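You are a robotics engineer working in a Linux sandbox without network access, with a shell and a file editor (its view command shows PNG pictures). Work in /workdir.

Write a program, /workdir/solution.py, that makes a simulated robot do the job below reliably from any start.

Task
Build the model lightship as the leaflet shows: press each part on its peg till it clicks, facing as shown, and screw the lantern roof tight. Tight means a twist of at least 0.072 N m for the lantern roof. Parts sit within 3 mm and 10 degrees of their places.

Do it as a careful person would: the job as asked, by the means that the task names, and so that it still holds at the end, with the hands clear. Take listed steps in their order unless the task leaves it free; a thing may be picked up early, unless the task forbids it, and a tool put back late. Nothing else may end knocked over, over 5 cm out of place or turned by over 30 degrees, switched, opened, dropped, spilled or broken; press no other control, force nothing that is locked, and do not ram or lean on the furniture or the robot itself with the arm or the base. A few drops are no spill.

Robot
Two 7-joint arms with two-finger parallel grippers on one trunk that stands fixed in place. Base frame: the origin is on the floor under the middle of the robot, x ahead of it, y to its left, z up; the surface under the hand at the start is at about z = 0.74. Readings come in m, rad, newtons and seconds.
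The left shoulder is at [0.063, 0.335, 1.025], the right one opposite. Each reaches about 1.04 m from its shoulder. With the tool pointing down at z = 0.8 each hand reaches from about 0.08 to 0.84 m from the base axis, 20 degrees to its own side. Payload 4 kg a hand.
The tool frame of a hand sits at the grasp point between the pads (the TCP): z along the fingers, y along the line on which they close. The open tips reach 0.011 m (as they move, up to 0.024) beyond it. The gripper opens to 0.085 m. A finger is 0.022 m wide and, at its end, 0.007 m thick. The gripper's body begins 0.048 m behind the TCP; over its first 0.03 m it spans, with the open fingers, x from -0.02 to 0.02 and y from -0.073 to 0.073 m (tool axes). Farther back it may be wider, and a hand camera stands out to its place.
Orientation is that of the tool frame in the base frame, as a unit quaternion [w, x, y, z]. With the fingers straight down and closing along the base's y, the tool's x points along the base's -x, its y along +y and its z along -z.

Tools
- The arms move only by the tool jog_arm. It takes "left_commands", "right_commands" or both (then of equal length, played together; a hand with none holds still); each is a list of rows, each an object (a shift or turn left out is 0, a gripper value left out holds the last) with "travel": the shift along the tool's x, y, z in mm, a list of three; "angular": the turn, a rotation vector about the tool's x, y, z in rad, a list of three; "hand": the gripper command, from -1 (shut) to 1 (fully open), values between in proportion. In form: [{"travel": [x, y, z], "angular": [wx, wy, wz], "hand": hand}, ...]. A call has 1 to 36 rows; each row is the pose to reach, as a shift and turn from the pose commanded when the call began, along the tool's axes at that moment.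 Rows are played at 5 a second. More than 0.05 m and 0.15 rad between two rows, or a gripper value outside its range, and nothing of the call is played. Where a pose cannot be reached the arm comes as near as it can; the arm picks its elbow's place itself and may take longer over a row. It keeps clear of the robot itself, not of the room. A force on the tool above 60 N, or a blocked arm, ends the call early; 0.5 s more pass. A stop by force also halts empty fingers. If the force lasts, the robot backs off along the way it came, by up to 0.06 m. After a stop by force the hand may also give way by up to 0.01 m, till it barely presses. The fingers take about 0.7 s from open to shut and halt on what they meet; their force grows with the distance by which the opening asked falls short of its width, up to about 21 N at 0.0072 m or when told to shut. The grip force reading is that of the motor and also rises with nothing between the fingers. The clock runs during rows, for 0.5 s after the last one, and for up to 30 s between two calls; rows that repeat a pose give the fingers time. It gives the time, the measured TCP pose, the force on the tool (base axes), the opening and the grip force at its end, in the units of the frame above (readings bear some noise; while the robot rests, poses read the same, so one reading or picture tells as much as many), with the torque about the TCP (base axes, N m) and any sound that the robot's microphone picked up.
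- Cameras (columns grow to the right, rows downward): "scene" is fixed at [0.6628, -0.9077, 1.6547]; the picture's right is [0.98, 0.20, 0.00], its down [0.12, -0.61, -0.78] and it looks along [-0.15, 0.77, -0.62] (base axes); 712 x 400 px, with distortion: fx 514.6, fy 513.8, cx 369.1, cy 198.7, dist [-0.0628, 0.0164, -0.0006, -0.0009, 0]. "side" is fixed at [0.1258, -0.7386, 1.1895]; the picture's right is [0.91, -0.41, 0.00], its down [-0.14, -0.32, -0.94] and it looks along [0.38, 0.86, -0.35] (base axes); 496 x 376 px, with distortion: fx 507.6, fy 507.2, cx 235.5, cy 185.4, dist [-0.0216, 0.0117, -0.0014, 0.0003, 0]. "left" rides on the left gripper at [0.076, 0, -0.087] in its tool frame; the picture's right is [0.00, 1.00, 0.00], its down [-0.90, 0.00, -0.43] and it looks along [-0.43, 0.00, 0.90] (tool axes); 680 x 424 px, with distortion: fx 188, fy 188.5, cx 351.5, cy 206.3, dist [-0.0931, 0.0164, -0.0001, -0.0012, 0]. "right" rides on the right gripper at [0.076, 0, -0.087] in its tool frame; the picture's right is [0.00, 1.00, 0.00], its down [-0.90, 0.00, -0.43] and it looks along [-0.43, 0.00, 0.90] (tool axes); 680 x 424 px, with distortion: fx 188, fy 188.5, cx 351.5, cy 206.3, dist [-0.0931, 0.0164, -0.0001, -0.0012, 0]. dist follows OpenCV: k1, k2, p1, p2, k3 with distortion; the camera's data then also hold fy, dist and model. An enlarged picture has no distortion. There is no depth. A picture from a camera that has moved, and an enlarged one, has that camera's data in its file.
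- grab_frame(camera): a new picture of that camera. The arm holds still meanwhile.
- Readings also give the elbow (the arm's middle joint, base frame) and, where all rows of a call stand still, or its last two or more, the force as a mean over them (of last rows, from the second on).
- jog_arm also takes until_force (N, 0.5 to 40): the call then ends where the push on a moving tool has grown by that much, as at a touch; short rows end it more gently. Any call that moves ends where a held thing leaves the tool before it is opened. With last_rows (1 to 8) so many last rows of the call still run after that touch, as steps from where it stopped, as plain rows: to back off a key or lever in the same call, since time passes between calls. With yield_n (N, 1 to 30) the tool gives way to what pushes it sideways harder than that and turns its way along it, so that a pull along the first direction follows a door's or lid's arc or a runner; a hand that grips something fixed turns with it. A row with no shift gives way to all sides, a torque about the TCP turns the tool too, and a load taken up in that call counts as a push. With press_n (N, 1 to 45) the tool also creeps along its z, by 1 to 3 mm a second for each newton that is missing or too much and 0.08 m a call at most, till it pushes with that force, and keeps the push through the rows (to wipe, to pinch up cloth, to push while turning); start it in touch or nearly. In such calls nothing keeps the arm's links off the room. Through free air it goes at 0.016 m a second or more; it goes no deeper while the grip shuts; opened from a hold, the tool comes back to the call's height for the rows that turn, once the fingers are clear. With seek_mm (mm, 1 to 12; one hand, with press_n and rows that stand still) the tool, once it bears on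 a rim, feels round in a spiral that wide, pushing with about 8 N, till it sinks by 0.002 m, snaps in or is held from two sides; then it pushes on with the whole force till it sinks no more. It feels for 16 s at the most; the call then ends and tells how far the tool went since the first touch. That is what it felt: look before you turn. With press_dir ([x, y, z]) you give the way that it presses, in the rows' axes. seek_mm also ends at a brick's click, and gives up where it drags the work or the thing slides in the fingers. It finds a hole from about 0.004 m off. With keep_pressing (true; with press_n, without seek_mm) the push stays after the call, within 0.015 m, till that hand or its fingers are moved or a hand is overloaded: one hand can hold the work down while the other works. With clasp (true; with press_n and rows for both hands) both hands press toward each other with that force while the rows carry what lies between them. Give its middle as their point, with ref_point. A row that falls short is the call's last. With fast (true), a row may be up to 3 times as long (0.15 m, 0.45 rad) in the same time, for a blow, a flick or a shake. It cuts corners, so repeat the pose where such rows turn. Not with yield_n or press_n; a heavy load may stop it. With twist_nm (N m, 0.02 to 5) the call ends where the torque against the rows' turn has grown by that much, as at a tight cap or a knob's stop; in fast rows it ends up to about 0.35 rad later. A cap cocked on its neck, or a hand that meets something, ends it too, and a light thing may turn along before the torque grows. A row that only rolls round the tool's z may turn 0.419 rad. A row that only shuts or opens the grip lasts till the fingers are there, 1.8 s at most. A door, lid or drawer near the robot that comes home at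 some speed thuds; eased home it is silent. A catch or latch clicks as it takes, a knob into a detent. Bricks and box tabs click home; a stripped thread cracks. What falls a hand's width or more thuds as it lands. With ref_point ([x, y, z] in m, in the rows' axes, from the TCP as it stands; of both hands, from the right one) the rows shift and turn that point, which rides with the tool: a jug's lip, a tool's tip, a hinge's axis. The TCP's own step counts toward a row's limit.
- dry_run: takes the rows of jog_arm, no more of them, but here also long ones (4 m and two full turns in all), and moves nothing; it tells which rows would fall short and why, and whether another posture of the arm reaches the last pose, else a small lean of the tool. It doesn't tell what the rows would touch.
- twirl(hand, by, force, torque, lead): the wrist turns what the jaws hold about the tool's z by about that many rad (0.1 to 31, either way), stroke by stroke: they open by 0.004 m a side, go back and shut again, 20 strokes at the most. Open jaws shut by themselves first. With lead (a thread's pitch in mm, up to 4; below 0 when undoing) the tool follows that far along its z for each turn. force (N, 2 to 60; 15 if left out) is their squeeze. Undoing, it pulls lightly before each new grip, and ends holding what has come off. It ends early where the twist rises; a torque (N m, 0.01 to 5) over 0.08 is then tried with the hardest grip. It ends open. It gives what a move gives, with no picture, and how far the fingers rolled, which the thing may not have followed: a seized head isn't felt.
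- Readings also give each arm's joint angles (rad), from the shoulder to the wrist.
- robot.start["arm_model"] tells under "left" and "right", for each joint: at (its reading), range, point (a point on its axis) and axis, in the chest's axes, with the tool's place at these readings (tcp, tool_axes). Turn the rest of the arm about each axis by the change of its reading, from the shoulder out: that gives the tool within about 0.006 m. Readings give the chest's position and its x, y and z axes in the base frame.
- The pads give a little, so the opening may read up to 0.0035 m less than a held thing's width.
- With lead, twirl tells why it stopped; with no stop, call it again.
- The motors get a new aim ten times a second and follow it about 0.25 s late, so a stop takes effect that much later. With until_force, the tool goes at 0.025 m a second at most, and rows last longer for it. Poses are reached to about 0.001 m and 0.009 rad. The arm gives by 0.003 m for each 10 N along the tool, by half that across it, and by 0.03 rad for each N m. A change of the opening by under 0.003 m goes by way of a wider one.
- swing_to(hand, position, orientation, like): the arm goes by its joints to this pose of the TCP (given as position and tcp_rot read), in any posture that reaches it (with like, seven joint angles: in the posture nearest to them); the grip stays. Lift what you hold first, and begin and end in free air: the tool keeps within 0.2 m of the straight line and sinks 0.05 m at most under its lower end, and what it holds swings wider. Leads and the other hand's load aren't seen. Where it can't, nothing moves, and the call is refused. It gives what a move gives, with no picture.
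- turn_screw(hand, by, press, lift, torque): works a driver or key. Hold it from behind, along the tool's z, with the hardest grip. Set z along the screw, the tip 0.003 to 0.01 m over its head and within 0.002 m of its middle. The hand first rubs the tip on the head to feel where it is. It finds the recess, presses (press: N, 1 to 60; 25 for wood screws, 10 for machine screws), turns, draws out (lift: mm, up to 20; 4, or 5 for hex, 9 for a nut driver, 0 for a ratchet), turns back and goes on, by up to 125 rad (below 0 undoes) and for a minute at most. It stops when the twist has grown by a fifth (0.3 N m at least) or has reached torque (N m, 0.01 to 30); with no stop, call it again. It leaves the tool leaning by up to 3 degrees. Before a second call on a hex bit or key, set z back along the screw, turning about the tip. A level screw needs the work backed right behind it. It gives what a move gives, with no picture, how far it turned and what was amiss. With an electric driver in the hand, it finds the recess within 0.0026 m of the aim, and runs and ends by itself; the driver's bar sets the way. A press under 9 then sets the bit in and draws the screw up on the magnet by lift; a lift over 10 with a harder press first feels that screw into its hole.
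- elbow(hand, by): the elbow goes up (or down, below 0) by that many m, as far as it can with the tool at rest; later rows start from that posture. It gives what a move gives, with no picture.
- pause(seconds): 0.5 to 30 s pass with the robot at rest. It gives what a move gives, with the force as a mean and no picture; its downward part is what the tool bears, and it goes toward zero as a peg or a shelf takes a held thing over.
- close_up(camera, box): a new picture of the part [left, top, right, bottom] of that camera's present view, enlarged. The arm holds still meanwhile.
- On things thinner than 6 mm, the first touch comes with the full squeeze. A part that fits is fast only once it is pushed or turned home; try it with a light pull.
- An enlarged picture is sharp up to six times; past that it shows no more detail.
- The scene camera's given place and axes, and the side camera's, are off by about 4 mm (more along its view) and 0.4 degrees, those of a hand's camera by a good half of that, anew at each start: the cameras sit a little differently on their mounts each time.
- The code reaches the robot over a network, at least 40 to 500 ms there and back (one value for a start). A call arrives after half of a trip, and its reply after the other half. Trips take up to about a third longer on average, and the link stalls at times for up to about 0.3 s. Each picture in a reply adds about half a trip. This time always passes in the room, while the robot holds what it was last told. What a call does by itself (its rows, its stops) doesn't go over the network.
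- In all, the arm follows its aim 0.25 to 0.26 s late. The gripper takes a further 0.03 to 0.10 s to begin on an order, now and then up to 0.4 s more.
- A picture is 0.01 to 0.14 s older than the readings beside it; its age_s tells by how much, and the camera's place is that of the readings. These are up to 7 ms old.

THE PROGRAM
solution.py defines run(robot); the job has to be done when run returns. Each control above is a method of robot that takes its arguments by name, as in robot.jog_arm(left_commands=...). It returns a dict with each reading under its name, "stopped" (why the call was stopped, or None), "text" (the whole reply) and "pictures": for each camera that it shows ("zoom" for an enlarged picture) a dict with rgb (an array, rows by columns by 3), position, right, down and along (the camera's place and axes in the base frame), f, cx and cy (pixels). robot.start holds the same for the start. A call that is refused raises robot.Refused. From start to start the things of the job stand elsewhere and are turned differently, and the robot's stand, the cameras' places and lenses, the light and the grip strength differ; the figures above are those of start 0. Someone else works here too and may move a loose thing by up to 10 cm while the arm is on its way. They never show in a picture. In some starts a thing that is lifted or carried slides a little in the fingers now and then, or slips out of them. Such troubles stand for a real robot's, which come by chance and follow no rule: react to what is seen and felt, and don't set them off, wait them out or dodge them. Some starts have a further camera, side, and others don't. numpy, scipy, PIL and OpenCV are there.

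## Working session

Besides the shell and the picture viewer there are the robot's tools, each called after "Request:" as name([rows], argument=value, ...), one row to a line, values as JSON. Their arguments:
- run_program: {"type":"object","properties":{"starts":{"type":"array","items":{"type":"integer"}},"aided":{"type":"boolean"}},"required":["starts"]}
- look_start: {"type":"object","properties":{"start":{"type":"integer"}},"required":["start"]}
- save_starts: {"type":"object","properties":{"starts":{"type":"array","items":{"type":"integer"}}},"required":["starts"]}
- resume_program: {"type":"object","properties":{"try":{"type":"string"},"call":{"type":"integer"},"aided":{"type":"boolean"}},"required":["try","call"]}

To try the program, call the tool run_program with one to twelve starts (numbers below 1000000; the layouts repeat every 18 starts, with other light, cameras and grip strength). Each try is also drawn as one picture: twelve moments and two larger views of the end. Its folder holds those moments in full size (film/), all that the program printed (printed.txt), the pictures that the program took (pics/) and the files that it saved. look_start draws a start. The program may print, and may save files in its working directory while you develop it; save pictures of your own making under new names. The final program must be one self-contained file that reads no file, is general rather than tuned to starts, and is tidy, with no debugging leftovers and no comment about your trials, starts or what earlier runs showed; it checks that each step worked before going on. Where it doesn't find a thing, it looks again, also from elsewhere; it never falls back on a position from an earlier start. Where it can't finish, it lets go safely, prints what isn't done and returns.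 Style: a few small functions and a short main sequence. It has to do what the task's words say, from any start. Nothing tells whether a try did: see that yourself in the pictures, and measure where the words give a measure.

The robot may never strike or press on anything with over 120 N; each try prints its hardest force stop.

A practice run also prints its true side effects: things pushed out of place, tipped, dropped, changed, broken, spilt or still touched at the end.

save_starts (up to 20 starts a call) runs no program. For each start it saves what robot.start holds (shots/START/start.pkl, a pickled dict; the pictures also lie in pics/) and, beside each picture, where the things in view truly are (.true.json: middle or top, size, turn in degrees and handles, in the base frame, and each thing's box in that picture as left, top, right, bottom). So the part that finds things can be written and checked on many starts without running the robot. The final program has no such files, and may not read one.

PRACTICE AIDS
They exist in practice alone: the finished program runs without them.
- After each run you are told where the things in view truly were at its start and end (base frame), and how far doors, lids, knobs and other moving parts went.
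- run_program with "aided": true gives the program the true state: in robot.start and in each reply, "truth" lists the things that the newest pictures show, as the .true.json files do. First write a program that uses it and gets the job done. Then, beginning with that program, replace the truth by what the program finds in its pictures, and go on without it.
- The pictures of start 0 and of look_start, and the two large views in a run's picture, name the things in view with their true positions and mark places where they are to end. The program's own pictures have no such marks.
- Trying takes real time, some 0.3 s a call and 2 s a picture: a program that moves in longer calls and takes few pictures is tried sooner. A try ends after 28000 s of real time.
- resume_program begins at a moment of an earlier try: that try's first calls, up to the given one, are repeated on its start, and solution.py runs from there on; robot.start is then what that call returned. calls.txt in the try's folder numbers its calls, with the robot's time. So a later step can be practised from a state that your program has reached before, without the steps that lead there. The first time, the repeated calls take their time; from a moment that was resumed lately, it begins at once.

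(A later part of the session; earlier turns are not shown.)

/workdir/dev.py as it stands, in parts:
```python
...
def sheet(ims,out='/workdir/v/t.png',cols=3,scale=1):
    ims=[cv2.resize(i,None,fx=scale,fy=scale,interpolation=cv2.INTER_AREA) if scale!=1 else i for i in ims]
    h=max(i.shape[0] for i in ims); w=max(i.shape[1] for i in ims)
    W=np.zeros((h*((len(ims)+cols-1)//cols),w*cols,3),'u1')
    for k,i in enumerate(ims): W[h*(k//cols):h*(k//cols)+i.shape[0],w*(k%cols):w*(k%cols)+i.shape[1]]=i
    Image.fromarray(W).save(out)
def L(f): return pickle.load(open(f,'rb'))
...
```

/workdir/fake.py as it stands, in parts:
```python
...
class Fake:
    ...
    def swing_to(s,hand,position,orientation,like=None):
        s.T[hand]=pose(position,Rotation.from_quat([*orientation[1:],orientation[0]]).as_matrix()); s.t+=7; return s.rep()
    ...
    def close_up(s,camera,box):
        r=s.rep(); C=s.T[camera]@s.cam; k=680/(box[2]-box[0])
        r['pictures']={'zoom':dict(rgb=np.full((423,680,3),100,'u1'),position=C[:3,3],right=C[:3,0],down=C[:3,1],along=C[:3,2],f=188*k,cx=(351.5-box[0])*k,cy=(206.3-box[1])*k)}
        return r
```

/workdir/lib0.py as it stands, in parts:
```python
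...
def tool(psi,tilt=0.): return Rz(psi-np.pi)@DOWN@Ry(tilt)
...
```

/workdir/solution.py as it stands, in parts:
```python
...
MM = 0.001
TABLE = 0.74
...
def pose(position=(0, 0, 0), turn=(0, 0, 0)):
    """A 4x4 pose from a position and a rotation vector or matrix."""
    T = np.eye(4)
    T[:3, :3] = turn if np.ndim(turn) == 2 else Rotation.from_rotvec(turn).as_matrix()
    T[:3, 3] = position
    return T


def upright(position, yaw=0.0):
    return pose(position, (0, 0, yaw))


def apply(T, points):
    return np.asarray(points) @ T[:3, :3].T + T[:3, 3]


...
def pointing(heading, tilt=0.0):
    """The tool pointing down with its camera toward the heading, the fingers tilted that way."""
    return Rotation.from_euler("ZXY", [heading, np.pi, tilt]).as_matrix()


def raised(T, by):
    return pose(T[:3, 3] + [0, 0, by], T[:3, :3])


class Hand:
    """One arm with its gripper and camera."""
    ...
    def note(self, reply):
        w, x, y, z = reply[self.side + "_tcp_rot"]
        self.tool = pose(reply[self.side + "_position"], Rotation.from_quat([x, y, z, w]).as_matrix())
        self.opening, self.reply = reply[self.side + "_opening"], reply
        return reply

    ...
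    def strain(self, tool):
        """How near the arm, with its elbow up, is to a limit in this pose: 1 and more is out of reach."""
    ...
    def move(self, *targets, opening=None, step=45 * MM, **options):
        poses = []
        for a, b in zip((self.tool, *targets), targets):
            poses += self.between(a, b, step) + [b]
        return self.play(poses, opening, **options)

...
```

```bash
cd /workdir && cat dev.py fake.py runfake.py short.sh lay.py; ls runs runs/* shots/0 shots/0/pics; cat exp2.py
```

```text
import glob,pickle,json,os,sys,time
from PIL import Image
for f in sorted(glob.glob('/workdir/src/*.py')): exec(compile(open(f).read(),f,'exec'))
np.set_printoptions(suppress=True,linewidth=200,precision=3)
def draw(view,items,covers=(),up=1):
    im=cv2.resize(view.rgb,None,fx=up,fy=up,interpolation=cv2.INTER_CUBIC) if up!=1 else view.rgb.copy()
    for k,(shape,T) in enumerate(items):
        _,px,nn=drawn(view,seen_edges(view,shape,T,covers,1500),T)
        for p in px: cv2.circle(im,tuple(int(v) for v in ((p+.5)*up-.5)*16),14,[(255,0,255),(0,255,255),(255,255,0)][k%3],-1,cv2.LINE_AA,4)
    return im
def sheet(ims,out='/workdir/v/t.png',cols=3,scale=1):
    ims=[cv2.resize(i,None,fx=scale,fy=scale,interpolation=cv2.INTER_AREA) if scale!=1 else i for i in ims]
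    h=max(i.shape[0] for i in ims); w=max(i.shape[1] for i in ims)
    W=np.zeros((h*((len(ims)+cols-1)//cols),w*cols,3),'u1')
    for k,i in enumerate(ims): W[h*(k//cols):h*(k//cols)+i.shape[0],w*(k%cols):w*(k%cols)+i.shape[1]]=i
    Image.fromarray(W).save(out)
def L(f): return pickle.load(open(f,'rb'))
def orthoim(v,x,y,z,half,S,yaw=0):
    n=np.arange(-int(half[0]/S),int(half[0]/S)+1)*S; m=np.arange(-int(half[1]/S),int(half[1]/S)+1)*S
    X,Y=np.meshgrid(n,-m)
    P=apply(upright((x,y,z),yaw),np.stack([X,Y,0*X],-1))
    px=v.pixels(P).astype('f4')
    return cv2.remap(v.rgb,px[...,0],px[...,1],cv2.INTER_CUBIC)
def grid(im,S,step=0.005):
    im=im.copy(); h,w=im.shape[:2]; cx,cy=(w-1)/2,(h-1)/2
    for k in range(-100,101):
        x=int(round(cx+k*step/S)); y=int(round(cy-k*step/S))
        if 0<=x<w:
            im[:,x]=im[:,x]*0.7+(75 if k%2==0 else 30)
            if k%2==0: cv2.putText(im,str(round(k*step*1000)),(x+2,12),0,0.38,(255,255,0))
        if 0<=y<h:
            im[y]=im[y]*0.7+(75 if k%2==0 else 30)
            if k%2==0: cv2.putText(im,str(round(k*step*1000)),(2,y-2),0,0.38,(255,255,0))
    return im
M0L=pose(np.array([-1.341,-2.235,0.185])*1e-3,np.array([-3.765,0.059,3.417])*1e-3)
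"""kinematic stand-in to catch plain errors"""
from dev import *
class Fake:
    class Refused(Exception): pass
    def __init__(s,n):
        s.start=L(f'shots/{n}/start.pkl'); s.start['truth']=json.load(open(f'shots/{n}/pics/000_scene.true.json'))['things']
        s.T={k:Hand(s,k).tool for k in('left','right')}; s.cam=Hand(s,'left').camera; s.o={k:.085 for k in s.T}; s.t=0; s.calls=0
    def rep(s):
        r=dict(s.start); r['t']=round(s.t,1); s.calls+=1
        for k,T in s.T.items():
            q=Rotation.from_matrix(T[:3,:3]).as_quat(); r[k+'_position']=T[:3,3].tolist(); r[k+'_tcp_rot']=[q[3],*q[:3]]; r[k+'_opening']=s.o[k]
        return r
    def jog_arm(s,left_commands=None,right_commands=None,**kw):
        for k,rows in(('left',left_commands),('right',right_commands)):
            if rows:
                assert len(rows)<=36; T0=s.T[k]
                for r in rows:
                    T=T0@pose(np.array(r['travel'])*MM,r['angular']); d=difference(T,s.T[k]); assert np.linalg.norm(d[:3])<.05 and np.linalg.norm(d[3:])<.15,d
                    s.T[k]=T
                    if 'hand' in r: s.o[k]=max((r['hand']+1)/2*.085,.012)
                s.t+=len(rows)*.2+.7
        return s.rep()
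    def swing_to(s,hand,position,orientation,like=None):
        s.T[hand]=pose(position,Rotation.from_quat([*orientation[1:],orientation[0]]).as_matrix()); s.t+=7; return s.rep()
    def twirl(s,**k): return s.rep()
    def close_up(s,camera,box):
        r=s.rep(); C=s.T[camera]@s.cam; k=680/(box[2]-box[0])
        r['pictures']={'zoom':dict(rgb=np.full((423,680,3),100,'u1'),position=C[:3,3],right=C[:3,0],down=C[:3,1],along=C[:3,2],f=188*k,cx=(351.5-box[0])*k,cy=(206.3-box[1])*k)}
        return r
from fake import *
import solution
r=Fake(int(sys.argv[1])); os.chdir('tmp'); solution.run(r); print(r.calls,r.t)
sed -e "s/'hardest press of base, trunk or arm so far'/H/; s/'stops so far'/S/; s/the force on the tool changed by as much as was asked; the commanded pose now lies on the row's line, as far along as the tool got/FORCE/g; s/; the commanded pose is now the measured one//g; s/, 'stopped in row[^}]*}/}/; s/{'stopped in row[^}]*}//; s/stopped: None//; s/stopped: stopped in row//; s/the \(left\|right\) tool went since the first touch/went/" $1 | grep -v "^left_\|^right_\|^chest"
from dev import *
import lib0
ims=[]
for s in range(18):
    st=L(f'shots/{s}/start.pkl'); th={}
    for f in glob.glob(f'shots/{s}/pics/*.true.json'):
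        for t in json.load(open(f))['things']: th[(t['name'],tuple(t['centre']))]=t
    th=list(th.values())
    m=[t for t in th if t['name']=='mast'][0]['centre']
    c=st['pictures']['scene']
    xs=np.arange(-0.32,0.5,0.002); ys=np.arange(0.82,-0.25,-0.002)
    X,Y=np.meshgrid(xs+m[0],ys+m[1])
    uv=lib0.proj(c,np.stack([X,Y,0*X+0.74],-1)).astype('f4')
    im=cv2.remap(c['rgb'],uv[...,0],uv[...,1],cv2.INTER_LINEAR)
    for t in th:
        cv2.circle(im,(int((t['centre'][0]-m[0]+0.32)/0.002),int((0.82-t['centre'][1]+m[1])/0.002)),3,(255,0,255),-1)
    cv2.putText(im,str(s),(5,25),0,0.9,(255,255,0),2)
    ims.append(im)
    print(s,len(th),m,set(t['foot_top_z'][0] for t in th),st['chest position'], np.array(st['arm_model']['left'][1]['point']) if isinstance(st['arm_model']['left'],list) else st['arm_model']['left'].keys(), list(st['pictures']))
sheet(ims,cols=6,scale=0.8)
print(st['arm_model']['left']); print([k for k in st])
runs:
002_start0
003_start0
004_start0
005_start0
006_start0
006_start15
006_start6
007_start0
007_start14
008_start0
009_start0
010_start0

runs/002_start0:
a.pkl
a.png
b.pkl
b.png
c.pkl
c.png
calls.txt
d.pkl
d.png
film
film.png
pics
printed.txt
solution.py

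runs/003_start0:
calls.txt
f0.pkl
f0.png
f1.pkl
f1.png
film
film.png
p0.pkl
p0.png
p1.pkl
p1.png
p10.pkl
p10.png
p11.pkl
p11.png
p2.pkl
p2.png
p3.pkl
p3.png
p4.pkl
p4.png
p5.pkl
p5.png
p6.pkl
p6.png
p7.pkl
p7.png
p8.pkl
p8.png
p9.pkl
p9.png
pics
printed.txt
solution.py

runs/004_start0:
calls.txt
f0.pkl
f0.png
f1.pkl
f1.png
f2.pkl
f2.png
f3.pkl
f3.png
film
film.png
h0.pkl
h0.png
h1.pkl
h1.png
h2.pkl
h2.png
h3.pkl
h3.png
p0.pkl
p0.png
p1.pkl
p1.png
p2.pkl
p2.png
p3.pkl
p3.png
pics
printed.txt
solution.py
z0.pkl
z0.png
z1.pkl
z1.png
z2.pkl
z2.png
z3.pkl
z3.png

runs/005_start0:
beacon_lens1_0.pkl
beacon_lens1_0.png
beacon_lens1_2.pkl
beacon_lens1_2.png
beacon_lens1_3.pkl
beacon_lens1_3.png
beacon_lens1_4.pkl
beacon_lens1_4.png
buoy15_0.pkl
buoy15_0.png
buoy15_1.pkl
buoy15_1.png
buoy15_2.pkl
buoy15_2.png
buoy15_3.pkl
buoy15_3.png
buoy15_4.pkl
buoy15_4.png
calls.txt
deckhouse3_0.pkl
deckhouse3_0.png
deckhouse3_1.pkl
deckhouse3_1.png
deckhouse3_2.pkl
deckhouse3_2.png
deckhouse3_3.pkl
deckhouse3_3.png
deckhouse3_4.pkl
deckhouse3_4.png
film
film.png
fog_horn11_0.pkl
fog_horn11_0.png
fog_horn11_2.pkl
fog_horn11_2.png
fog_horn11_4.pkl
fog_horn11_4.png
lantern_roof13_0.pkl
lantern_roof13_0.png
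lantern_roof13_1.pkl
lantern_roof13_1.png
lantern_roof13_2.pkl
lantern_roof13_2.png
lantern_roof13_3.pkl
lantern_roof13_3.png
lantern_roof13_4.pkl
lantern_roof13_4.png
lantern_sleeve2_0.pkl
lantern_sleeve2_0.png
lantern_sleeve2_1.pkl
lantern_sleeve2_1.png
lantern_sleeve2_2.pkl
lantern_sleeve2_2.png
lantern_sleeve2_3.pkl
lantern_sleeve2_3.png
lantern_sleeve2_4.pkl
lantern_sleeve2_4.png
lifeboat5_0.pkl
lifeboat5_0.png
lifeboat5_1.pkl
lifeboat5_1.png
lifeboat5_2.pkl
lifeboat5_2.png
lifeboat5_3.pkl
lifeboat5_3.png
lifeboat5_4.pkl
lifeboat5_4.png
lifeboat6_0.pkl
lifeboat6_0.png
lifeboat6_1.pkl
lifeboat6_1.png
lifeboat6_2.pkl
lifeboat6_2.png
lifeboat6_3.pkl
lifeboat6_3.png
lifeboat6_4.pkl
lifeboat6_4.png
light_tower12_0.pkl
light_tower12_0.png
light_tower12_1.pkl
light_tower12_1.png
light_tower12_2.pkl
light_tower12_2.png
light_tower12_3.pkl
light_tower12_3.png
light_tower12_4.pkl
light_tower12_4.png
mast14_0.pkl
mast14_0.png
mast14_2.pkl
mast14_2.png
mast14_3.pkl
mast14_3.png
mast14_4.pkl
mast14_4.png
pics
printed.txt
ship_funnel10_0.pkl
ship_funnel10_0.png
ship_funnel10_1.pkl
ship_funnel10_1.png
ship_funnel10_2.pkl
ship_funnel10_2.png
ship_funnel10_3.pkl
ship_funnel10_3.png
ship_funnel10_4.pkl
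ship_funnel10_4.png
solution.py
ventilator7_0.pkl
ventilator7_0.png
ventilator7_1.pkl
ventilator7_1.png
ventilator7_2.pkl
ventilator7_2.png
ventilator7_3.pkl
ventilator7_3.png
ventilator7_4.pkl
ventilator7_4.png
ventilator8_0.pkl
ventilator8_0.png
ventilator8_1.pkl
ventilator8_1.png
ventilator8_2.pkl
ventilator8_2.png
ventilator8_3.pkl
ventilator8_3.png
ventilator8_4.pkl
ventilator8_4.png
wheelhouse9_0.pkl
wheelhouse9_0.png
wheelhouse9_1.pkl
wheelhouse9_1.png
wheelhouse9_2.pkl
wheelhouse9_2.png
wheelhouse9_3.pkl
wheelhouse9_3.png
wheelhouse9_4.pkl
wheelhouse9_4.png
windlass4_0.pkl
windlass4_0.png
windlass4_2.pkl
windlass4_2.png
windlass4_4.pkl
windlass4_4.png

runs/006_start0:
calls.txt
data.pkl
film
film.png
pics
printed.txt
solution.py

runs/006_start15:
calls.txt
data.pkl
film
film.png
pics
printed.txt
solution.py

runs/006_start6:
calls.txt
data.pkl
film
film.png
pics
printed.txt
solution.py

runs/007_start0:
calls.txt
data.pkl
film
film.png
pics
printed.txt
solution.py

runs/007_start14:
calls.txt
data.pkl
film
film.png
pics
printed.txt
solution.py

runs/008_start0:
calls.txt
film
film.png
log.pkl
pics
printed.txt
solution.py

runs/009_start0:
calls.txt
film
film.png
log.pkl
pics
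printed.txt
solution.py

runs/010_start0:
calls.txt
film
film.png
pics
printed.txt
solution.py

shots/0:
pics
start.pkl

shots/0/pics:
000_left.json
000_left.png
000_left.true.json
000_right.json
000_right.png
000_right.true.json
000_scene.json
000_scene.png
000_scene.true.json
000_side.json
000_side.png
000_side.true.json

import pickle, time, traceback
def mm(x): return np.round(np.asarray(x)*1e3,1).tolist()
def run(robot):
    h=Hand(robot,'left')
    h.note(robot.swing_to(hand='left',position=[0.42,0.3,1.0],orientation=[0,1,0,0],like=[0.3,0.2,0.3,1.6,0,1.35,0]))
    T=pose([0.55,0.12,0.90],pointing(-0.3)); h.move(T)
    aim=T.copy()
    def step(d,rows=1,hold=0,**kw):
        nonlocal aim
        v=aim[:3,:3].T@np.array(d,float)
        h.note(robot.jog_arm(left_commands=[{'travel':(v*min(k+1,rows)/rows).tolist()} for k in range(rows+hold)],**kw)); aim=nudged(aim,np.r_[np.array(d)*MM,0,0,0])
    def err(): return mm(h.tool[:3,3]-aim[:3,3])
    def pauses(n,s=0.5):
        o=[]
        for k in range(n): h.note(robot.pause(seconds=s)); o.append(err())
        return o
    print('arrive',err(),pauses(12))
    step((0,0,-30),3); print('down30',err(),pauses(10))
    for d,n in (((0,0,-1),10),((.3,0,0),8),((-.3,0,0),8),((0,.3,0),8),((0,-.3,0),8),((0,0,1),10)):
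        o=[]
        for k in range(n): step(d); o.append(err())
        print(d,o)
    o=[]
    for k in range(5): step((0,0,-4),4); o.append(err())
    print('5mm/s',o); o=[]
    for k in range(5): step((0,0,4),2); o.append(err())
    print('10mm/s up',o); o=[]
    for k in range(4): step((0,0,-4),12); o.append(err())
    print('1.7mm/s',o)
    for gain in (1,.5,.3):
        goal=aim[:3,3]+[.002,-.001,.002]; step((2,-1,2)); o=[]
        for k in range(10):
            e=(goal-h.tool[:3,3])/MM; o.append(np.round(-e,1).tolist()); step(e*gain)
        print('gain',gain,o)
    o=[]
    for k in range(8):
        step((0,0,8),2,1); a=err(); step((0,0,-8),2,1); o.append((a,err()))
    print('updown',o)
    print(h.reply['t'],h.reply['left_elbow'])
    for p,hd in (((0.5,-0.15,0.95),-0.8),((0.55,0.1,0.95),-0.5),((0.55,0.28,0.95),-0.2),((0.5,-0.15,0.95),-2.2),((0.55,0.1,0.95),-0.5),((0.55,0.28,0.95),-0.2)):
        h.move(pose(p,pointing(hd))); print(p,hd,h.reply['left_elbow'],h.reply['left_joint angles'],h.reply['stopped'])
    t=h.reply['t']; h.note(robot.elbow(hand='left',by=0.1)); print(h.reply['text'],h.reply['t']-t)
```

View /workdir/start0/pics/000_scene.png

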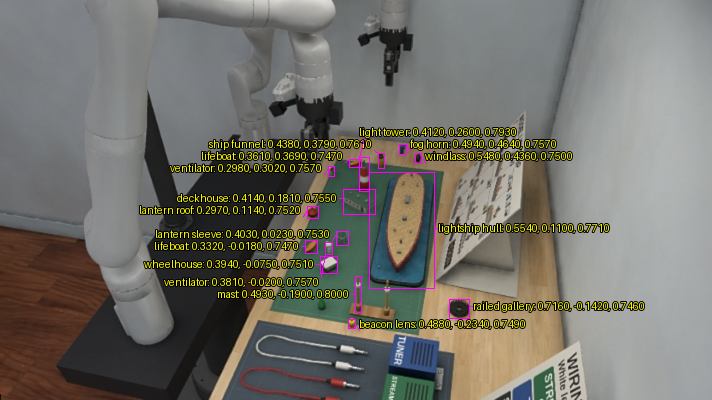

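```bash
cd /workdir && sh short.sh runs/009_start0/printed.txt | sed -n '/== 9/,$p' | cut -c1-230 | head -100; head -5 runs/009_start0/calls.txt | cut -c1-200; wc -l runs/009_start0/calls.txt; cat > tmp/l.py <<'E'
from dev import *
log=L('runs/009_start0/log.pkl')
for i,e in enumerate(log):
    if e.get('kind') in ('light tower','railed gallery','beacon lens','lantern sleeve','lantern roof','mast'): print(i,e['tag'],e['kind'],e['t'],end=' | ')
E
PYTHONPATH=$PYTHONPATH:. python tmp/l.py
```

```text
== 9 light tower left cost 0.1 tilt 0 w 24.5 38.5 head -12 -28 plan s 0.2 t 399.4
 seen [0.2, 0.6, 0.0] 0.0 sup 0.42 open 38.4 elbow [0.1879, 0.2974, 1.4225]
 arrive [-2.0, -0.3, 0.6, 0.0, 0.0, 3.0] -> [0.4, -0.8, 0.6] [0.8, 0.5, -0.2]
 grip 24.7 20.9 [0.3, 0.3, -0.7] [0.4, -0.8, 0.5]
 in grip [0.2, 0.1, 64.1] planned [0.0, -0.0, 64.6] -0.0 sup 0.17
 hover part [-0.3, -0.8, -0.0] 0.0 sup 0.57 seat [0.7, -0.2, 0.0] sup 0.21 open 24.7
 arrive [-0.7, 0.1, -0.4, -6.3, 3.3, -4.8]
  above rel [0.5, -0.2, 12.8] F [1.4, -0.2, 0.1] M [0.02, 0.01, 0.0] open 24.7 t 421.1  | {}
  touch rel [0.9, -0.5, 10.1] F [0.2, -0.4, -0.6] M [0.01, 0.0, 0.0] open 24.7 t 422.5  4 (left hand): FORCE | 
  seek rel [1.9, 2.0, 0.0] F [-1.4, -0.5, 0.7] M [-0.03, -0.01, -0.01] open 24.7 t 428.2  3 (left hand): it sank and bears again, or is held from two sides | {'went': [0.0006, 0.0034, -0.0099], 'heard': 'snap'}
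  press rel [2.0, 1.8, 0.0] F [-7.5, 3.8, 24.4] M [0.08, 0.18, -0.03] open 24.7 t 430.0  | {}
  pull rel [2.0, 1.8, 0.0] F [-6.0, 1.8, 17.7] M [0.02, 0.11, -0.01] open 24.7 t 431.7  | {}
 after [-0.0, 0.1, 0.0] 0.1
== 10 railed gallery right cost 1.7 tilt 0 w 46.0 60.0 head -59 47 plan s 0.6 t 216.2
 seen [1.8, 0.5, 0.0] 0.0 sup 0.24 open 60.3 elbow [0.4123, -0.1736, 1.1938]
 arrive [0.7, -0.1, -0.8, 1.0, 1.7, 4.1] -> [0.6, 0.3, 0.5] [-0.7, 0.4, -0.9]
 grip 46.0 20.8 [0.2, 0.9, -0.9] [0.6, 0.4, 0.4]
 in grip [-0.3, -0.7, 23.8] planned [0.0, -0.0, 24.2] -0.0 sup 0.26
 hover part [0.1, -0.1, -0.0] 0.0 sup 0.22 seat [-0.3, 0.8, 0.0] sup 0.23 open 46.0
 arrive [0.8, 0.7, 0.5, 2.7, -1.8, -0.4]
  above rel [-0.1, 0.7, 40.1] F [0.1, 0.7, -0.4] M [-0.01, -0.01, 0.0] open 46.0 t 462.9  | {}
  touch rel [1.0, 0.2, 8.4] F [-0.3, 0.8, 0.9] M [-0.01, -0.02, -0.02] open 46.0 t 467.3  19 (right hand): FORCE | 
  seek rel [2.6, 3.2, 0.8] F [-5.8, -2.6, 8.1] M [-0.08, 0.1, -0.02] open 46.0 t 485.4  | {'went': [0.001, 0.0021, -0.0003]}
  press rel [2.9, 3.8, 0.3] F [-10.8, -6.5, 23.9] M [0.0, 0.36, 0.05] open 46.0 t 487.2  | {}
  pull rel [3.9, 5.1, -5.5] F [-0.5, -0.8, 0.2] M [0.01, 0.01, -0.02] open 45.3 t 488.0  1 (right hand): FORCE | 
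 after [-0.2, -0.1, -0.0] 0.21
== 11 beacon lens right cost 4.7 tilt 0 w 15.6 29.6 head 81 47 plan s 2.1 t 490.6
 seen [-0.5, 2.1, 0.0] 0.0 sup 0.18 open 30.0 elbow [0.2912, -0.2795, 1.3735]
 arrive [0.0, 0.8, -1.3, 0.2, 2.8, -1.4] -> [0.0, 0.2, 0.5] [-0.3, 0.6, -0.2]
 grip 15.7 20.7 [0.4, 0.0, 0.5] [0.0, 0.2, 0.5]
 in grip [-0.4, 0.5, 33.5] planned [0.0, -0.0, 34.0] 0.0 sup 0.14
 hover part [0.4, -0.0, 0.0] 0.0 sup 0.2 seat [-0.4, 0.3, 0.0] sup 0.22 open 15.7
 arrive [-0.3, -2.0, -0.8, -5.9, 4.3, 1.3]
  above rel [-0.2, -0.2, 32.8] F [0.9, 0.5, 0.1] M [0.0, 0.01, -0.03] open 15.7 t 514.0  | {}
  touch rel [0.4, 0.2, 30.9] F [0.9, 0.1, 0.3] M [0.03, 0.03, 0.01] open 15.7 t 515.3  4 (right hand): FORCE | 
  seek rel [-1.4, -3.6, 24.7] F [-0.4, 0.2, 1.1] M [0.0, 0.01, 0.02] open 14.7 t 520.3  3 (right hand): it sank and bears again, or is held from two sides | {'went': [-0.0021, -0.0045, -0.0063]}
  press rel [-0.7, -2.7, 15.2] F [-4.5, -4.1, 17.2] M [-0.01, 0.06, 0.01] open 14.7 t 522.1  | {}
  pull rel [-0.7, -2.8, 15.2] F [-3.0, -3.7, 13.9] M [-0.01, 0.05, -0.01] open 14.7 t 523.7  | {}
 after [-0.1, 0.1, 0.0] 0.17
== 12 lantern sleeve left cost 1.4 tilt 0 w 25.0 39.0 head -36 -28 plan s 0.5 t 439.3
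 seen [1.0, -0.1, -0.0] -0.0 sup 0.28 open 38.9 elbow [0.2592, 0.1798, 1.3668]
 arrive [0.1, -0.4, -0.5, -1.9, 0.6, 1.9] -> [0.2, 0.8, -1.2] [0.2, 0.2, 0.4]
 grip 25.1 20.4 [0.2, -0.5, -0.2] [0.4, 0.5, -0.9]
 in grip [0.5, -0.5, 39.5] planned [0.0, -0.0, 38.6] 0.0 sup 0.27
 hover part [0.2, 0.1, -0.0] -0.0 sup 0.23 seat [0.3, 0.2, -0.0] sup 0.12 open 25.1
 arrive [0.8, 0.3, -0.3, 4.0, -2.2, 0.2]
  above rel [0.5, 0.1, 37.4] F [-0.5, -0.2, -0.5] M [-0.01, -0.01, -0.01] open 25.1 t 552.0  | {}
  touch rel [-0.4, -1.0, 21.3] F [-0.4, 0.3, -0.5] M [0.02, 0.0, 0.0] open 25.1 t 554.8  11 (left hand): FORCE | 
  seek rel [-2.8, -5.4, 13.1] F [-0.6, -1.5, 6.3] M [-0.15, 0.03, 0.01] open 25.1 t 572.1  | {'went': [-0.0012, -0.0014, -0.0046]}
  press rel [-1.2, -7.1, 3.5] F [2.2, -1.0, 16.5] M [-0.19, 0.27, -0.02] open 25.6 t 573.9  | {}
  pull rel [-1.5, -6.8, 3.5] F [2.1, -3.7, 13.0] M [-0.26, -0.03, -0.01] open 25.6 t 575.5  | {}
 after [-0.1, -0.1, -0.0] 0.17
== 13 lantern roof left cost 0.7 tilt 0 w 29.6 43.6 head -38 -28 plan s 0.1 t 578.9
 seen [-0.1, 1.1, -0.0] -0.0 sup 0.39 open 43.7 elbow [0.2079, 0.2292, 1.4033]
 arrive [-0.3, -1.3, -0.3, -1.9, 0.7, 1.2] -> [0.8, 0.4, 0.3] [0.2, -0.3, -0.3]
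 grip 29.8 20.9 [-0.1, -0.2, -0.2] [0.8, 0.3, 0.3]
 in grip [0.6, -0.8, 25.9] planned [0.0, -0.0, 26.2] 0.0 sup 0.3
 hover part [0.4, -0.0, 0.0] 0.0 sup 0.42 seat [-0.1, 0.4, -0.0] sup 0.22 open 29.8
 arrive [0.1, -0.1, -4.4, 7.5, 4.4, -7.6]
  above rel [-0.1, -0.5, 13.8] F [1.3, -0.4, 16.0] M [-0.11, -0.04, 0.03] open 30.2 t 600.1  | {}
  touch rel [-2.3, 0.2, 12.0] F [0.5, -0.3, 1.3] M [0.02, -0.08, 0.0] open 30.2 t 601.0  2 (left hand): FORCE | 
  press rel [-3.7, 1.4, 12.0] F [0.9, -0.6, 3.3] M [-0.04, -0.05, -0.03] open 30.2 t 602.6  | {}
  twirl rel [-5.2, 0.3, 15.8] F [-0.2, -0.3, 0.4] M [0.01, -0.03, -0.03] open 0.1 t 625.7 stopped: the grip shut on nothing | {'fingers rolled': 3.316, 'strokes': 2}
t: 625.7
 after [-0.1, -0.1, -0.0] 0.18
== 14 buoy right cost 0.3 tilt 0 w 18.0 32.0 head 30 32 plan s 0.4 t 531.6
 seen [0.9, 1.6, -0.0] -0.0 sup 0.34 open 31.7 elbow [0.2461, -0.2439, 1.3931]
 arrive [-0.8, 0.3, -0.3, -7.3, 4.2, -0.3] -> [0.3, -0.3, -0.6] [0.1, -1.9, 0.0]
 grip 17.6 20.8 [0.3, 0.8, -0.5] [0.3, -0.3, -0.7]
 in grip [-0.1, -0.5, 28.7] planned [0.0, -0.0, 28.0] 0.0 sup 0.3
 hover part [-0.2, -0.0, -0.0] -0.0 sup 0.31 seat [-0.0, 0.6, 0.0] sup 0.28 open 17.6
 arrive [0.3, -0.9, -0.5, 0.6, -0.1, 1.4]
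  above rel [0.0, 0.0, 9.3] F [-0.3, 1.5, 0.4] M [-0.02, 0.03, 0.0] open 17.6 t 652.5  | {}
  touch rel [0.8, 0.2, 7.1] F [-0.3, -0.5, 0.7] M [-0.01, -0.01, -0.02] open 17.6 t 653.9  4 (right hand): FORCE | 
  seek rel [-1.2, 1.9, 0.2] F [0.5, -1.0, 0.1] M [-0.01, -0.04, 0.01] open 17.6 t 658.5  3 (right hand): it sank and bears again, or is held from two sides | {'went': [-0.0021, 0.0017, -0.0069], 'heard': 'snap'}
  press rel [0.2, 2.6, -4.4] F [-5.8, -3.5, 25.1] M [-0.14, 0.24, -0.01] open 17.6 t 660.5  | {}
  pull rel [0.2, 2.7, -4.4] F [-3.4, -3.3, 20.3] M [-0.06, 0.22, -0.01] open 17.6 t 662.1  | {}
 after [-0.5, 0.3, 0.0] 0.07
== 15 mast left cost 1.4 tilt 0 w 12.0 26.0 head -45 -13 plan s 0.5 t 632.3
 seen [0.3, 0.6, 0.0] 0.0 sup 0.61 open 25.9 elbow [0.3137, 0.0651, 1.2338]
 arrive [-1.9, -0.0, 1.1, 2.3, 5.5, 3.1] -> [0.7, -0.5, -0.2] [0.1, 0.1, -0.5]
 grip 11.8 21.0 [0.0, 1.6, -0.3] [0.3, -0.9, 0.2]
 in grip [0.5, -0.4, 90.9] planned [0.0, -0.0, 91.1] 0.0 sup 0.37
 hover part [0.7, 0.2, 0.0] -0.0 sup 0.63 seat [1.0, 0.7, 0.0] sup 0.35 open 11.8
 arrive [-0.3, 10.8, -84.8, -11.1, 24.6, 20.9]
  above rel [1.0, -6.4, 19.1] F [0.2, 0.4, 0.2] M [0.03, 0.01, -0.01] open 11.8 t 697.1  | {'the left upper arm leant on something, up to 58 N': '', H: '70 N', S: 4}
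  touch rel [2.8, -5.2, 13.9] F [0.1, 0.2, -0.4] M [-0.01, -0.01, 0.03] open 11.8 t 699.0  7 (left hand): the arm was blocked (upper arm on something outside) | {'the left upper arm leant on something, up to 70 N': '', H: '70 N', 
  seek rel [4.3, -4.3, 7.4] F [0.3, -0.9, 8.0] M [-0.03, 0.05, -0.02] open 11.8 t 716.3  | {'went': [0.0008, 0.0018, -0.004], 'the left upper arm leant on something, up to 34 N': '', H: '70 N', S: 5}
  press rel [6.4, -4.8, -4.7] F [2.2, -1.8, 13.2] M [0.1, 0.13, 0.01] open 11.2 t 718.1  | {H: '70 N', S: 5}
  pull rel [6.3, -5.0, -5.0] F [-0.8, -0.3, 0.7] M [0.06, 0.06, 0.03] open 11.2 t 719.0  1 (left hand): FORCE | {H: '70 N', S: 5}
 after [0.1, -0.1, -0.0] 0.06
== 16 mast right cost 0.1 tilt 0 w 12.0 26.0 head 15 32 plan s 0.1 t 669.8
 seen [2.2, 1.6, -0.0] 0.0 sup 0.27 open 26.3 elbow [0.2879, -0.2409, 1.3643]
 arrive [-0.2, 0.3, -0.4, -8.2, 0.9, 5.2] -> [-0.1, -0.6, -0.0] [-0.5, 0.4, -0.4]
 grip 11.5 21.0 [0.8, 0.1, 0.8] [-0.1, -0.4, -0.0]
 in grip [0.4, -0.2, 91.1] planned [0.0, -0.0, 91.1] -0.0 sup 0.23
 hover part [0.5, -0.2, 0.0] 0.0 sup 0.27 seat [0.2, 0.3, -0.0] sup 0.14 open 11.5
 arrive [0.1, -0.4, -0.6, 4.4, 4.6, 2.4]
  above rel [-0.7, 0.2, 13.7] F [-0.5, -0.2, -0.1] M [0.01, 0.03, -0.01] open 11.5 t 744.1  | {H: '70 N', S: 6}
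  touch rel [0.9, 0.2, 12.0] F [-0.4, 0.3, -0.2] M [0.04, -0.03, 0.02] open 11.5 t 745.3  3 (right hand): FORCE | {H: '70 N', S: 6}
1 7.0 s swing_to
2 15.1 s swing_to
3 17.7 s jog_arm
4 17.8 s close_up
5 21.5 s jog_arm
462 runs/009_start0/calls.txt
57 pre light tower 403.6 | 58 grip light tower 411.0 | 59 hover light tower 415.8 | 60 on light tower 430.0 | 61 after light tower 435.0 | 62 pre railed gallery 443.7 | 63 grip railed gallery 451.2 | 64 hover railed gallery 457.6 | 65 on railed gallery 487.2 | 66 after railed gallery 490.6 | 67 pre beacon lens 496.7 | 68 grip beacon lens 503.4 | 69 hover beacon lens 508.7 | 70 on beacon lens 522.1 | 71 after beacon lens 526.7 | 72 pre lantern sleeve 535.5 | 73 grip lantern sleeve 542.3 | 74 hover lantern sleeve 546.7 | 75 on lantern sleeve 573.9 | 76 after lantern sleeve 578.9 | 77 pre lantern roof 582.7 | 78 grip lantern roof 589.8 | 79 hover lantern roof 594.8 | 80 on lantern roof 602.6 | 81 twirl lantern roof 625.7 | 82 after lantern roof 628.5 | 88 pre mast 674.3 | 89 grip mast 681.5 | 90 hover mast 690.2 | 91 on mast 718.1 | 92 after mast 721.7 | 93 pre mast 727.0 | 94 grip mast 734.1 | 95 hover mast 738.8 | 96 on mast 757.4 | 97 after mast 762.1 | 
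```

```bash
cd /workdir && cat > tmp/l.py <<'E'
exec(open('dev.py').read())
log=L('runs/009_start0/log.pkl')
sheet([log[i]['pic']['rgb'] for i in (59,61,62,64,66,69,72,74,77)],scale=0.9)
E
python tmp/l.py; ls runs/002_start0/*.png
```

```text
runs/002_start0/a.png
runs/002_start0/b.png
runs/002_start0/c.png
runs/002_start0/d.png
runs/002_start0/film.png
```

View /workdir/v/t.png

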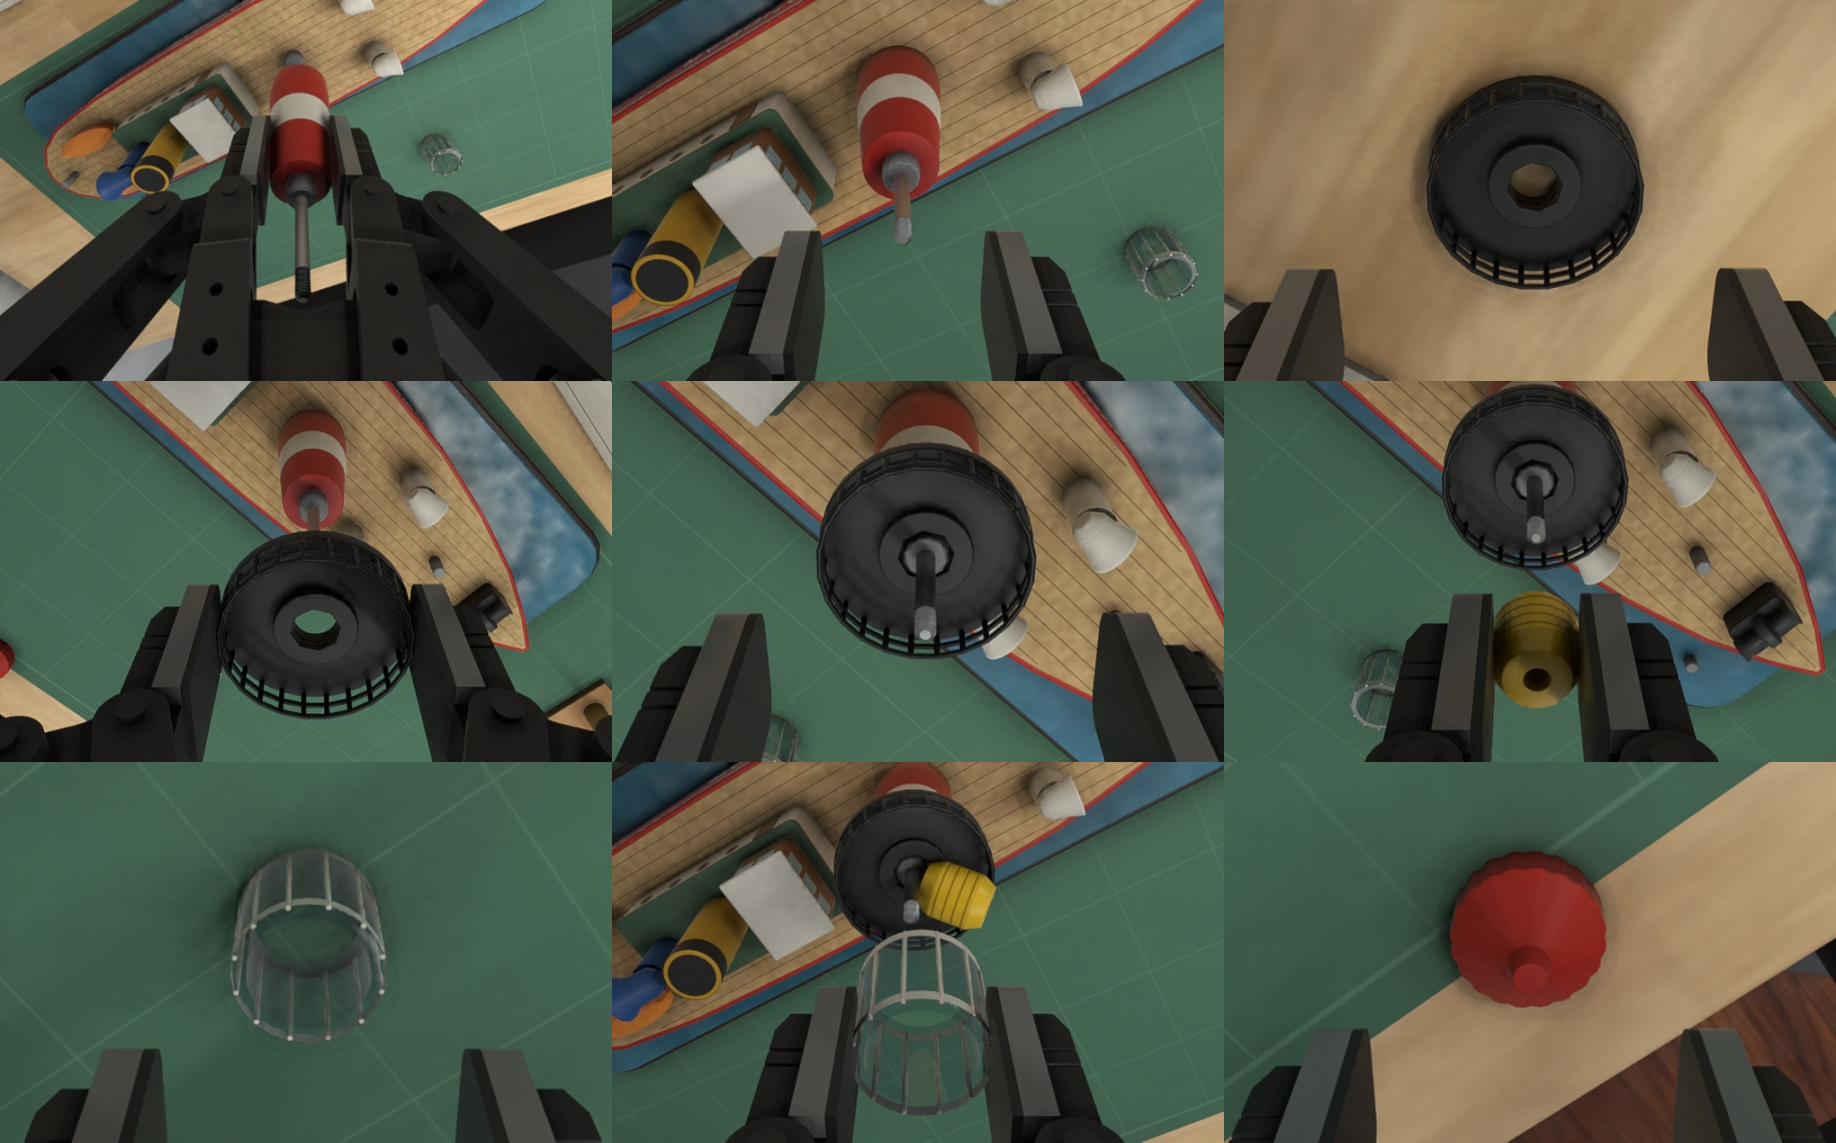

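```bash
cd /workdir && cat > tmp/l.py <<'E'
exec(open('dev.py').read())
ims=[np.array(Image.open(f'runs/003_start0/f{c}.png').convert('RGB')) for c in '01']+[np.array(Image.open(f'runs/004_start0/f{c}.png').convert('RGB')) for c in '0123']
sheet(ims,scale=0.9)
E
python tmp/l.py
```

```text
(no output)
```

View /workdir/v/t.png

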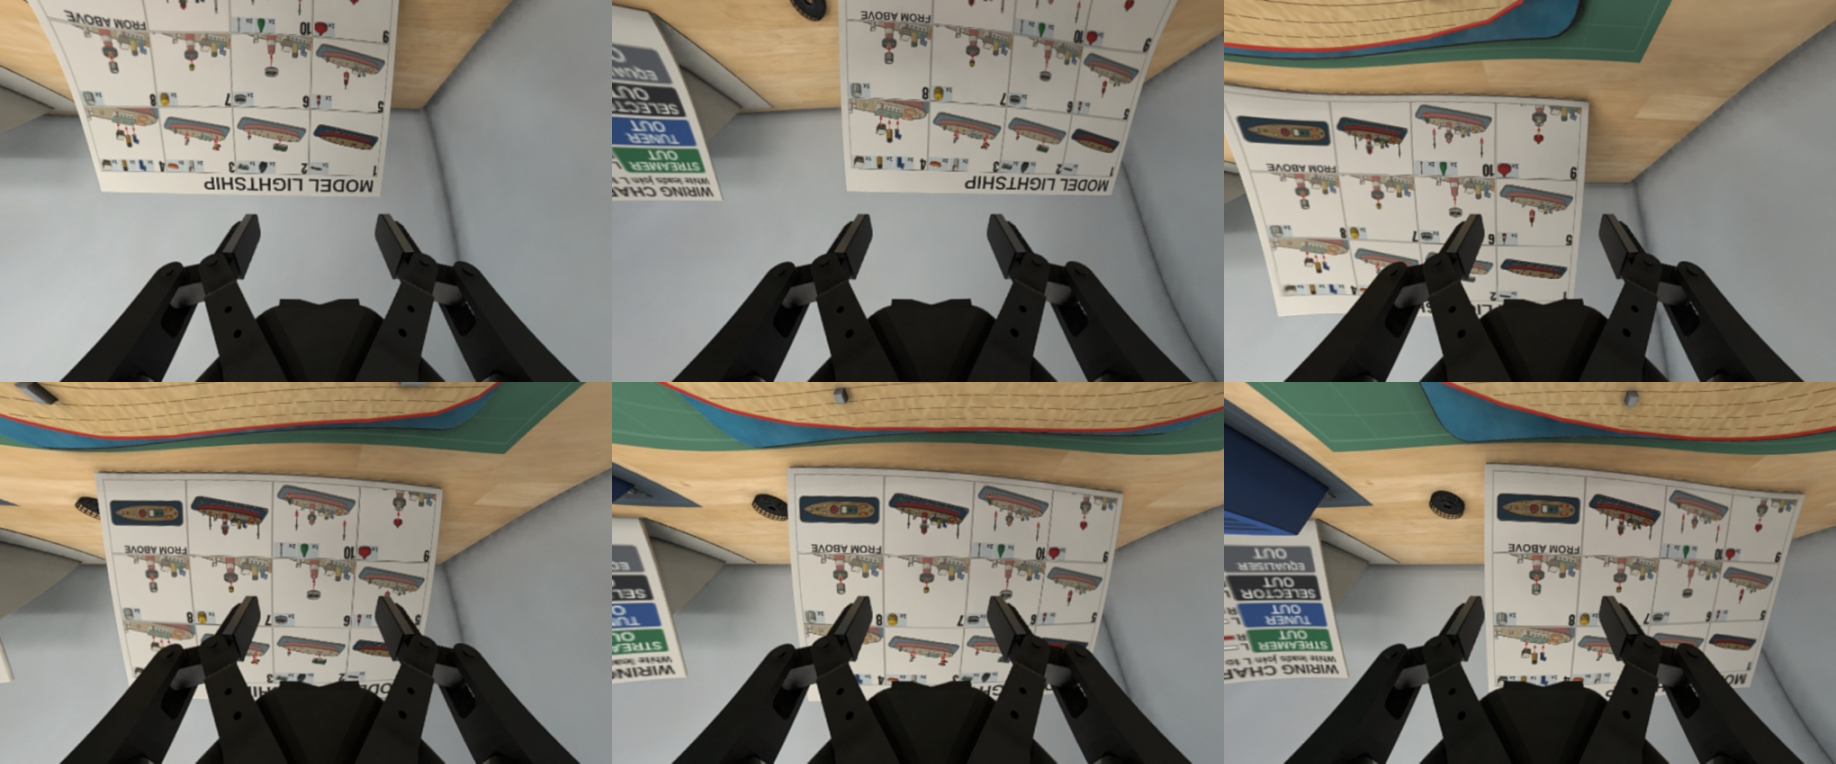

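```bash
cd /workdir && cat > tmp/l.py <<'E'
exec(open('dev.py').read())
ims=[np.array(Image.open(f'runs/003_start0/p{c}.png').convert('RGB'))[::-1,::-1] for c in (5,6,7)]+[np.array(Image.open(f'runs/004_start0/p{c}.png').convert('RGB'))[::-1,::-1] for c in '012']
sheet(ims,scale=0.9)
E
python tmp/l.py
```

```text
(no output)
```

View /workdir/v/t.png

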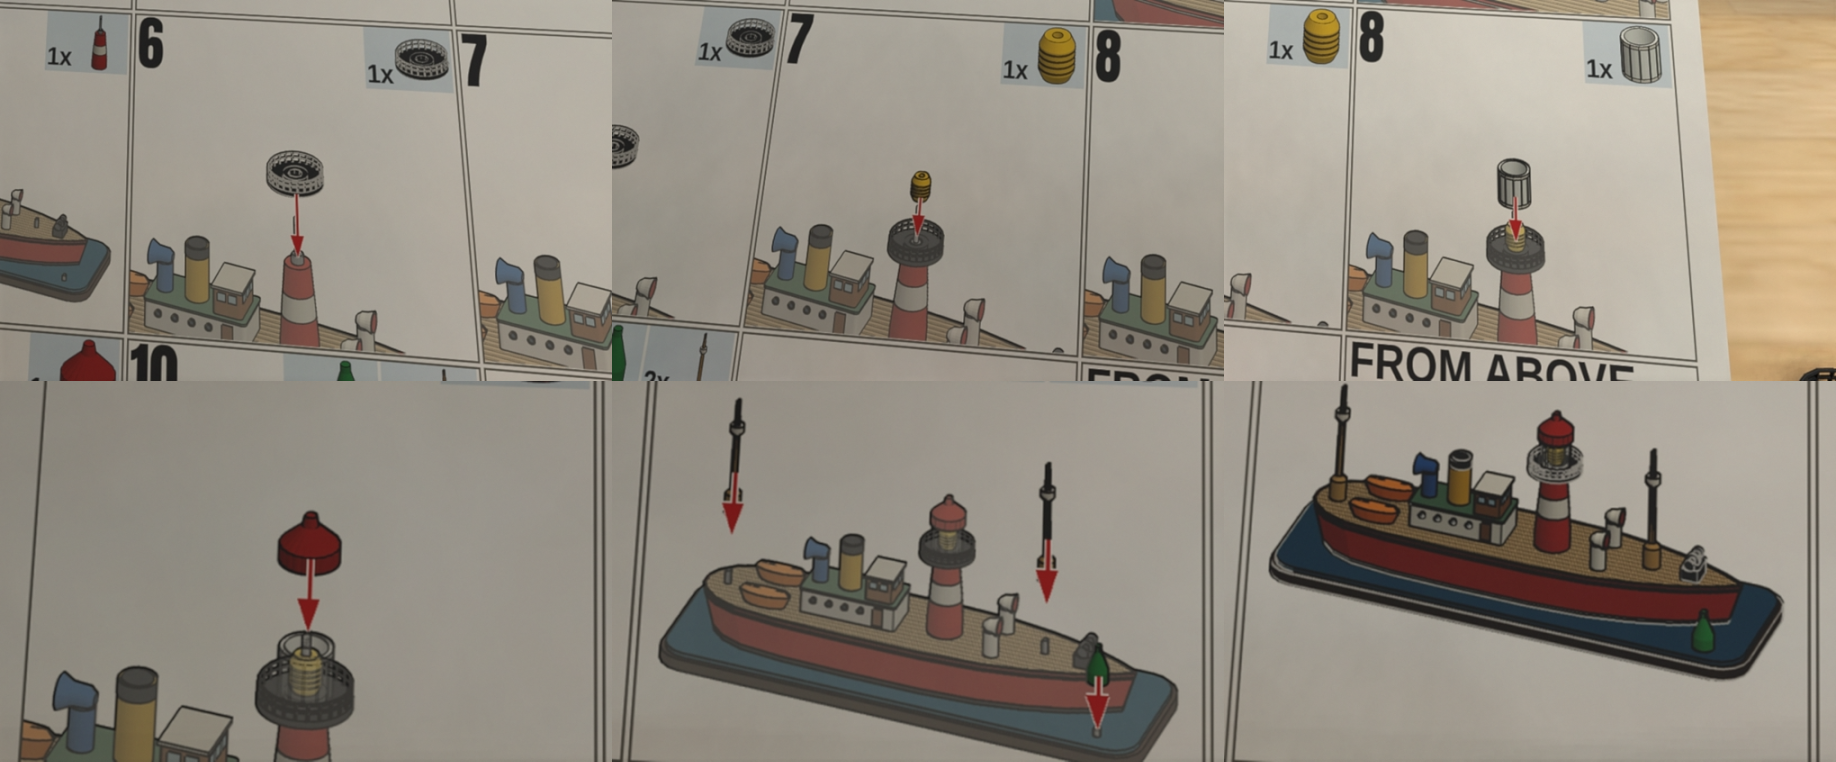

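```bash
cd /workdir && cat > exp3.py <<'E'

import pickle, time, traceback, os
LOG=[]
def shot(tag,h,box):
    p=h.robot.close_up(camera=h.side,box=box)['pictures']['zoom']
    LOG.append(dict(tag=tag,side=h.side,pic=p,tool=h.tool,opening=h.opening,elbow=h.reply[h.side+'_elbow'],q=h.reply[h.side+'_joint angles'],truth=h.reply.get('truth'),t=h.reply['t']))
def run(robot):
    try: main(robot)
    except Exception: print(traceback.format_exc())
    pickle.dump(dict(log=LOG,truth=robot.start['truth']),open('data.pkl','wb'))
def main(robot):
    hands=[Hand(robot,'left'),Hand(robot,'right')]
    t=[t for t in robot.start['truth'] if 'hull' in t['name']][0]
    hull=upright([*t['centre'][:2],TABLE],np.radians(t['yaw']))
    park={'left':pose([0.36,0.34,1.08],pointing(0)),'right':pose([0.36,-0.38,1.08],pointing(0))}
    for h in hands[::-1]:
        s=1 if h.side=='left' else -1
        h.note(robot.swing_to(hand=h.side,position=park[h.side][:3,3].tolist(),orientation=[0,1,0,0],like=[0.2 if s>0 else 0.1,0.2,0.2 if s>0 else 0,1.6,0,1.35,0]))
    row=[(0.28,0),(0.44,0.05),(0.60,0.15),(0.74,0.35)]
    for h,ys in zip(hands,((0.34,0.10),(-0.18,))):
        for k,y in enumerate(ys):
            for x,tilt in row[::1-2*k]:
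                why=h.move(pose([x,y,1.06],pointing(0,tilt)))
                if why: print(h.side,x,y,why)
                shot('survey',h,[216,40,488,210])
                if x>0.5 and k==0: shot('fingers',h,[251,215,451,340])
        s=1 if h.side=='left' else -1
        for x,hd in ((60,0),(-20,0.9*s),(-110,-1.2*s),(-130,0.3*s)):
            P=apply(hull,np.array([x*s,0,50])*MM)
            T=pose(P+[0,0,.10]-pointing(hd)@[.05,0,0],pointing(hd))
            if h.strain(T)>1: continue
            why=h.move(*([pose([0.45,T[1,3],1.06],pointing(0))] if h.tool[2,3]>1 else []),T)
            if why: print(h.side,x,hd,why)
            shot('hull',h,[216,60,488,230])
        h.move(raised(h.tool,0.1),park[h.side])
    print(os.path.exists('/workdir/dev.py'),h.reply['t'],np.round([e['elbow'][1] for e in LOG if e['side']=='left'],2))
E
cat src/*.py exp3.py > solution.py && python runfake.py 0 && python - <<'E'
exec(open('/workdir/dev.py').read())
print(pointing(0,0.35)[:,2])
E
```

```text
True 66.8 [0.25 0.25 0.25 0.25 0.25 0.25 0.25 0.25 0.25 0.25 0.25 0.25 0.25 0.25]
48 66.80000000000001
[ 0.343 -0.    -0.939]
```

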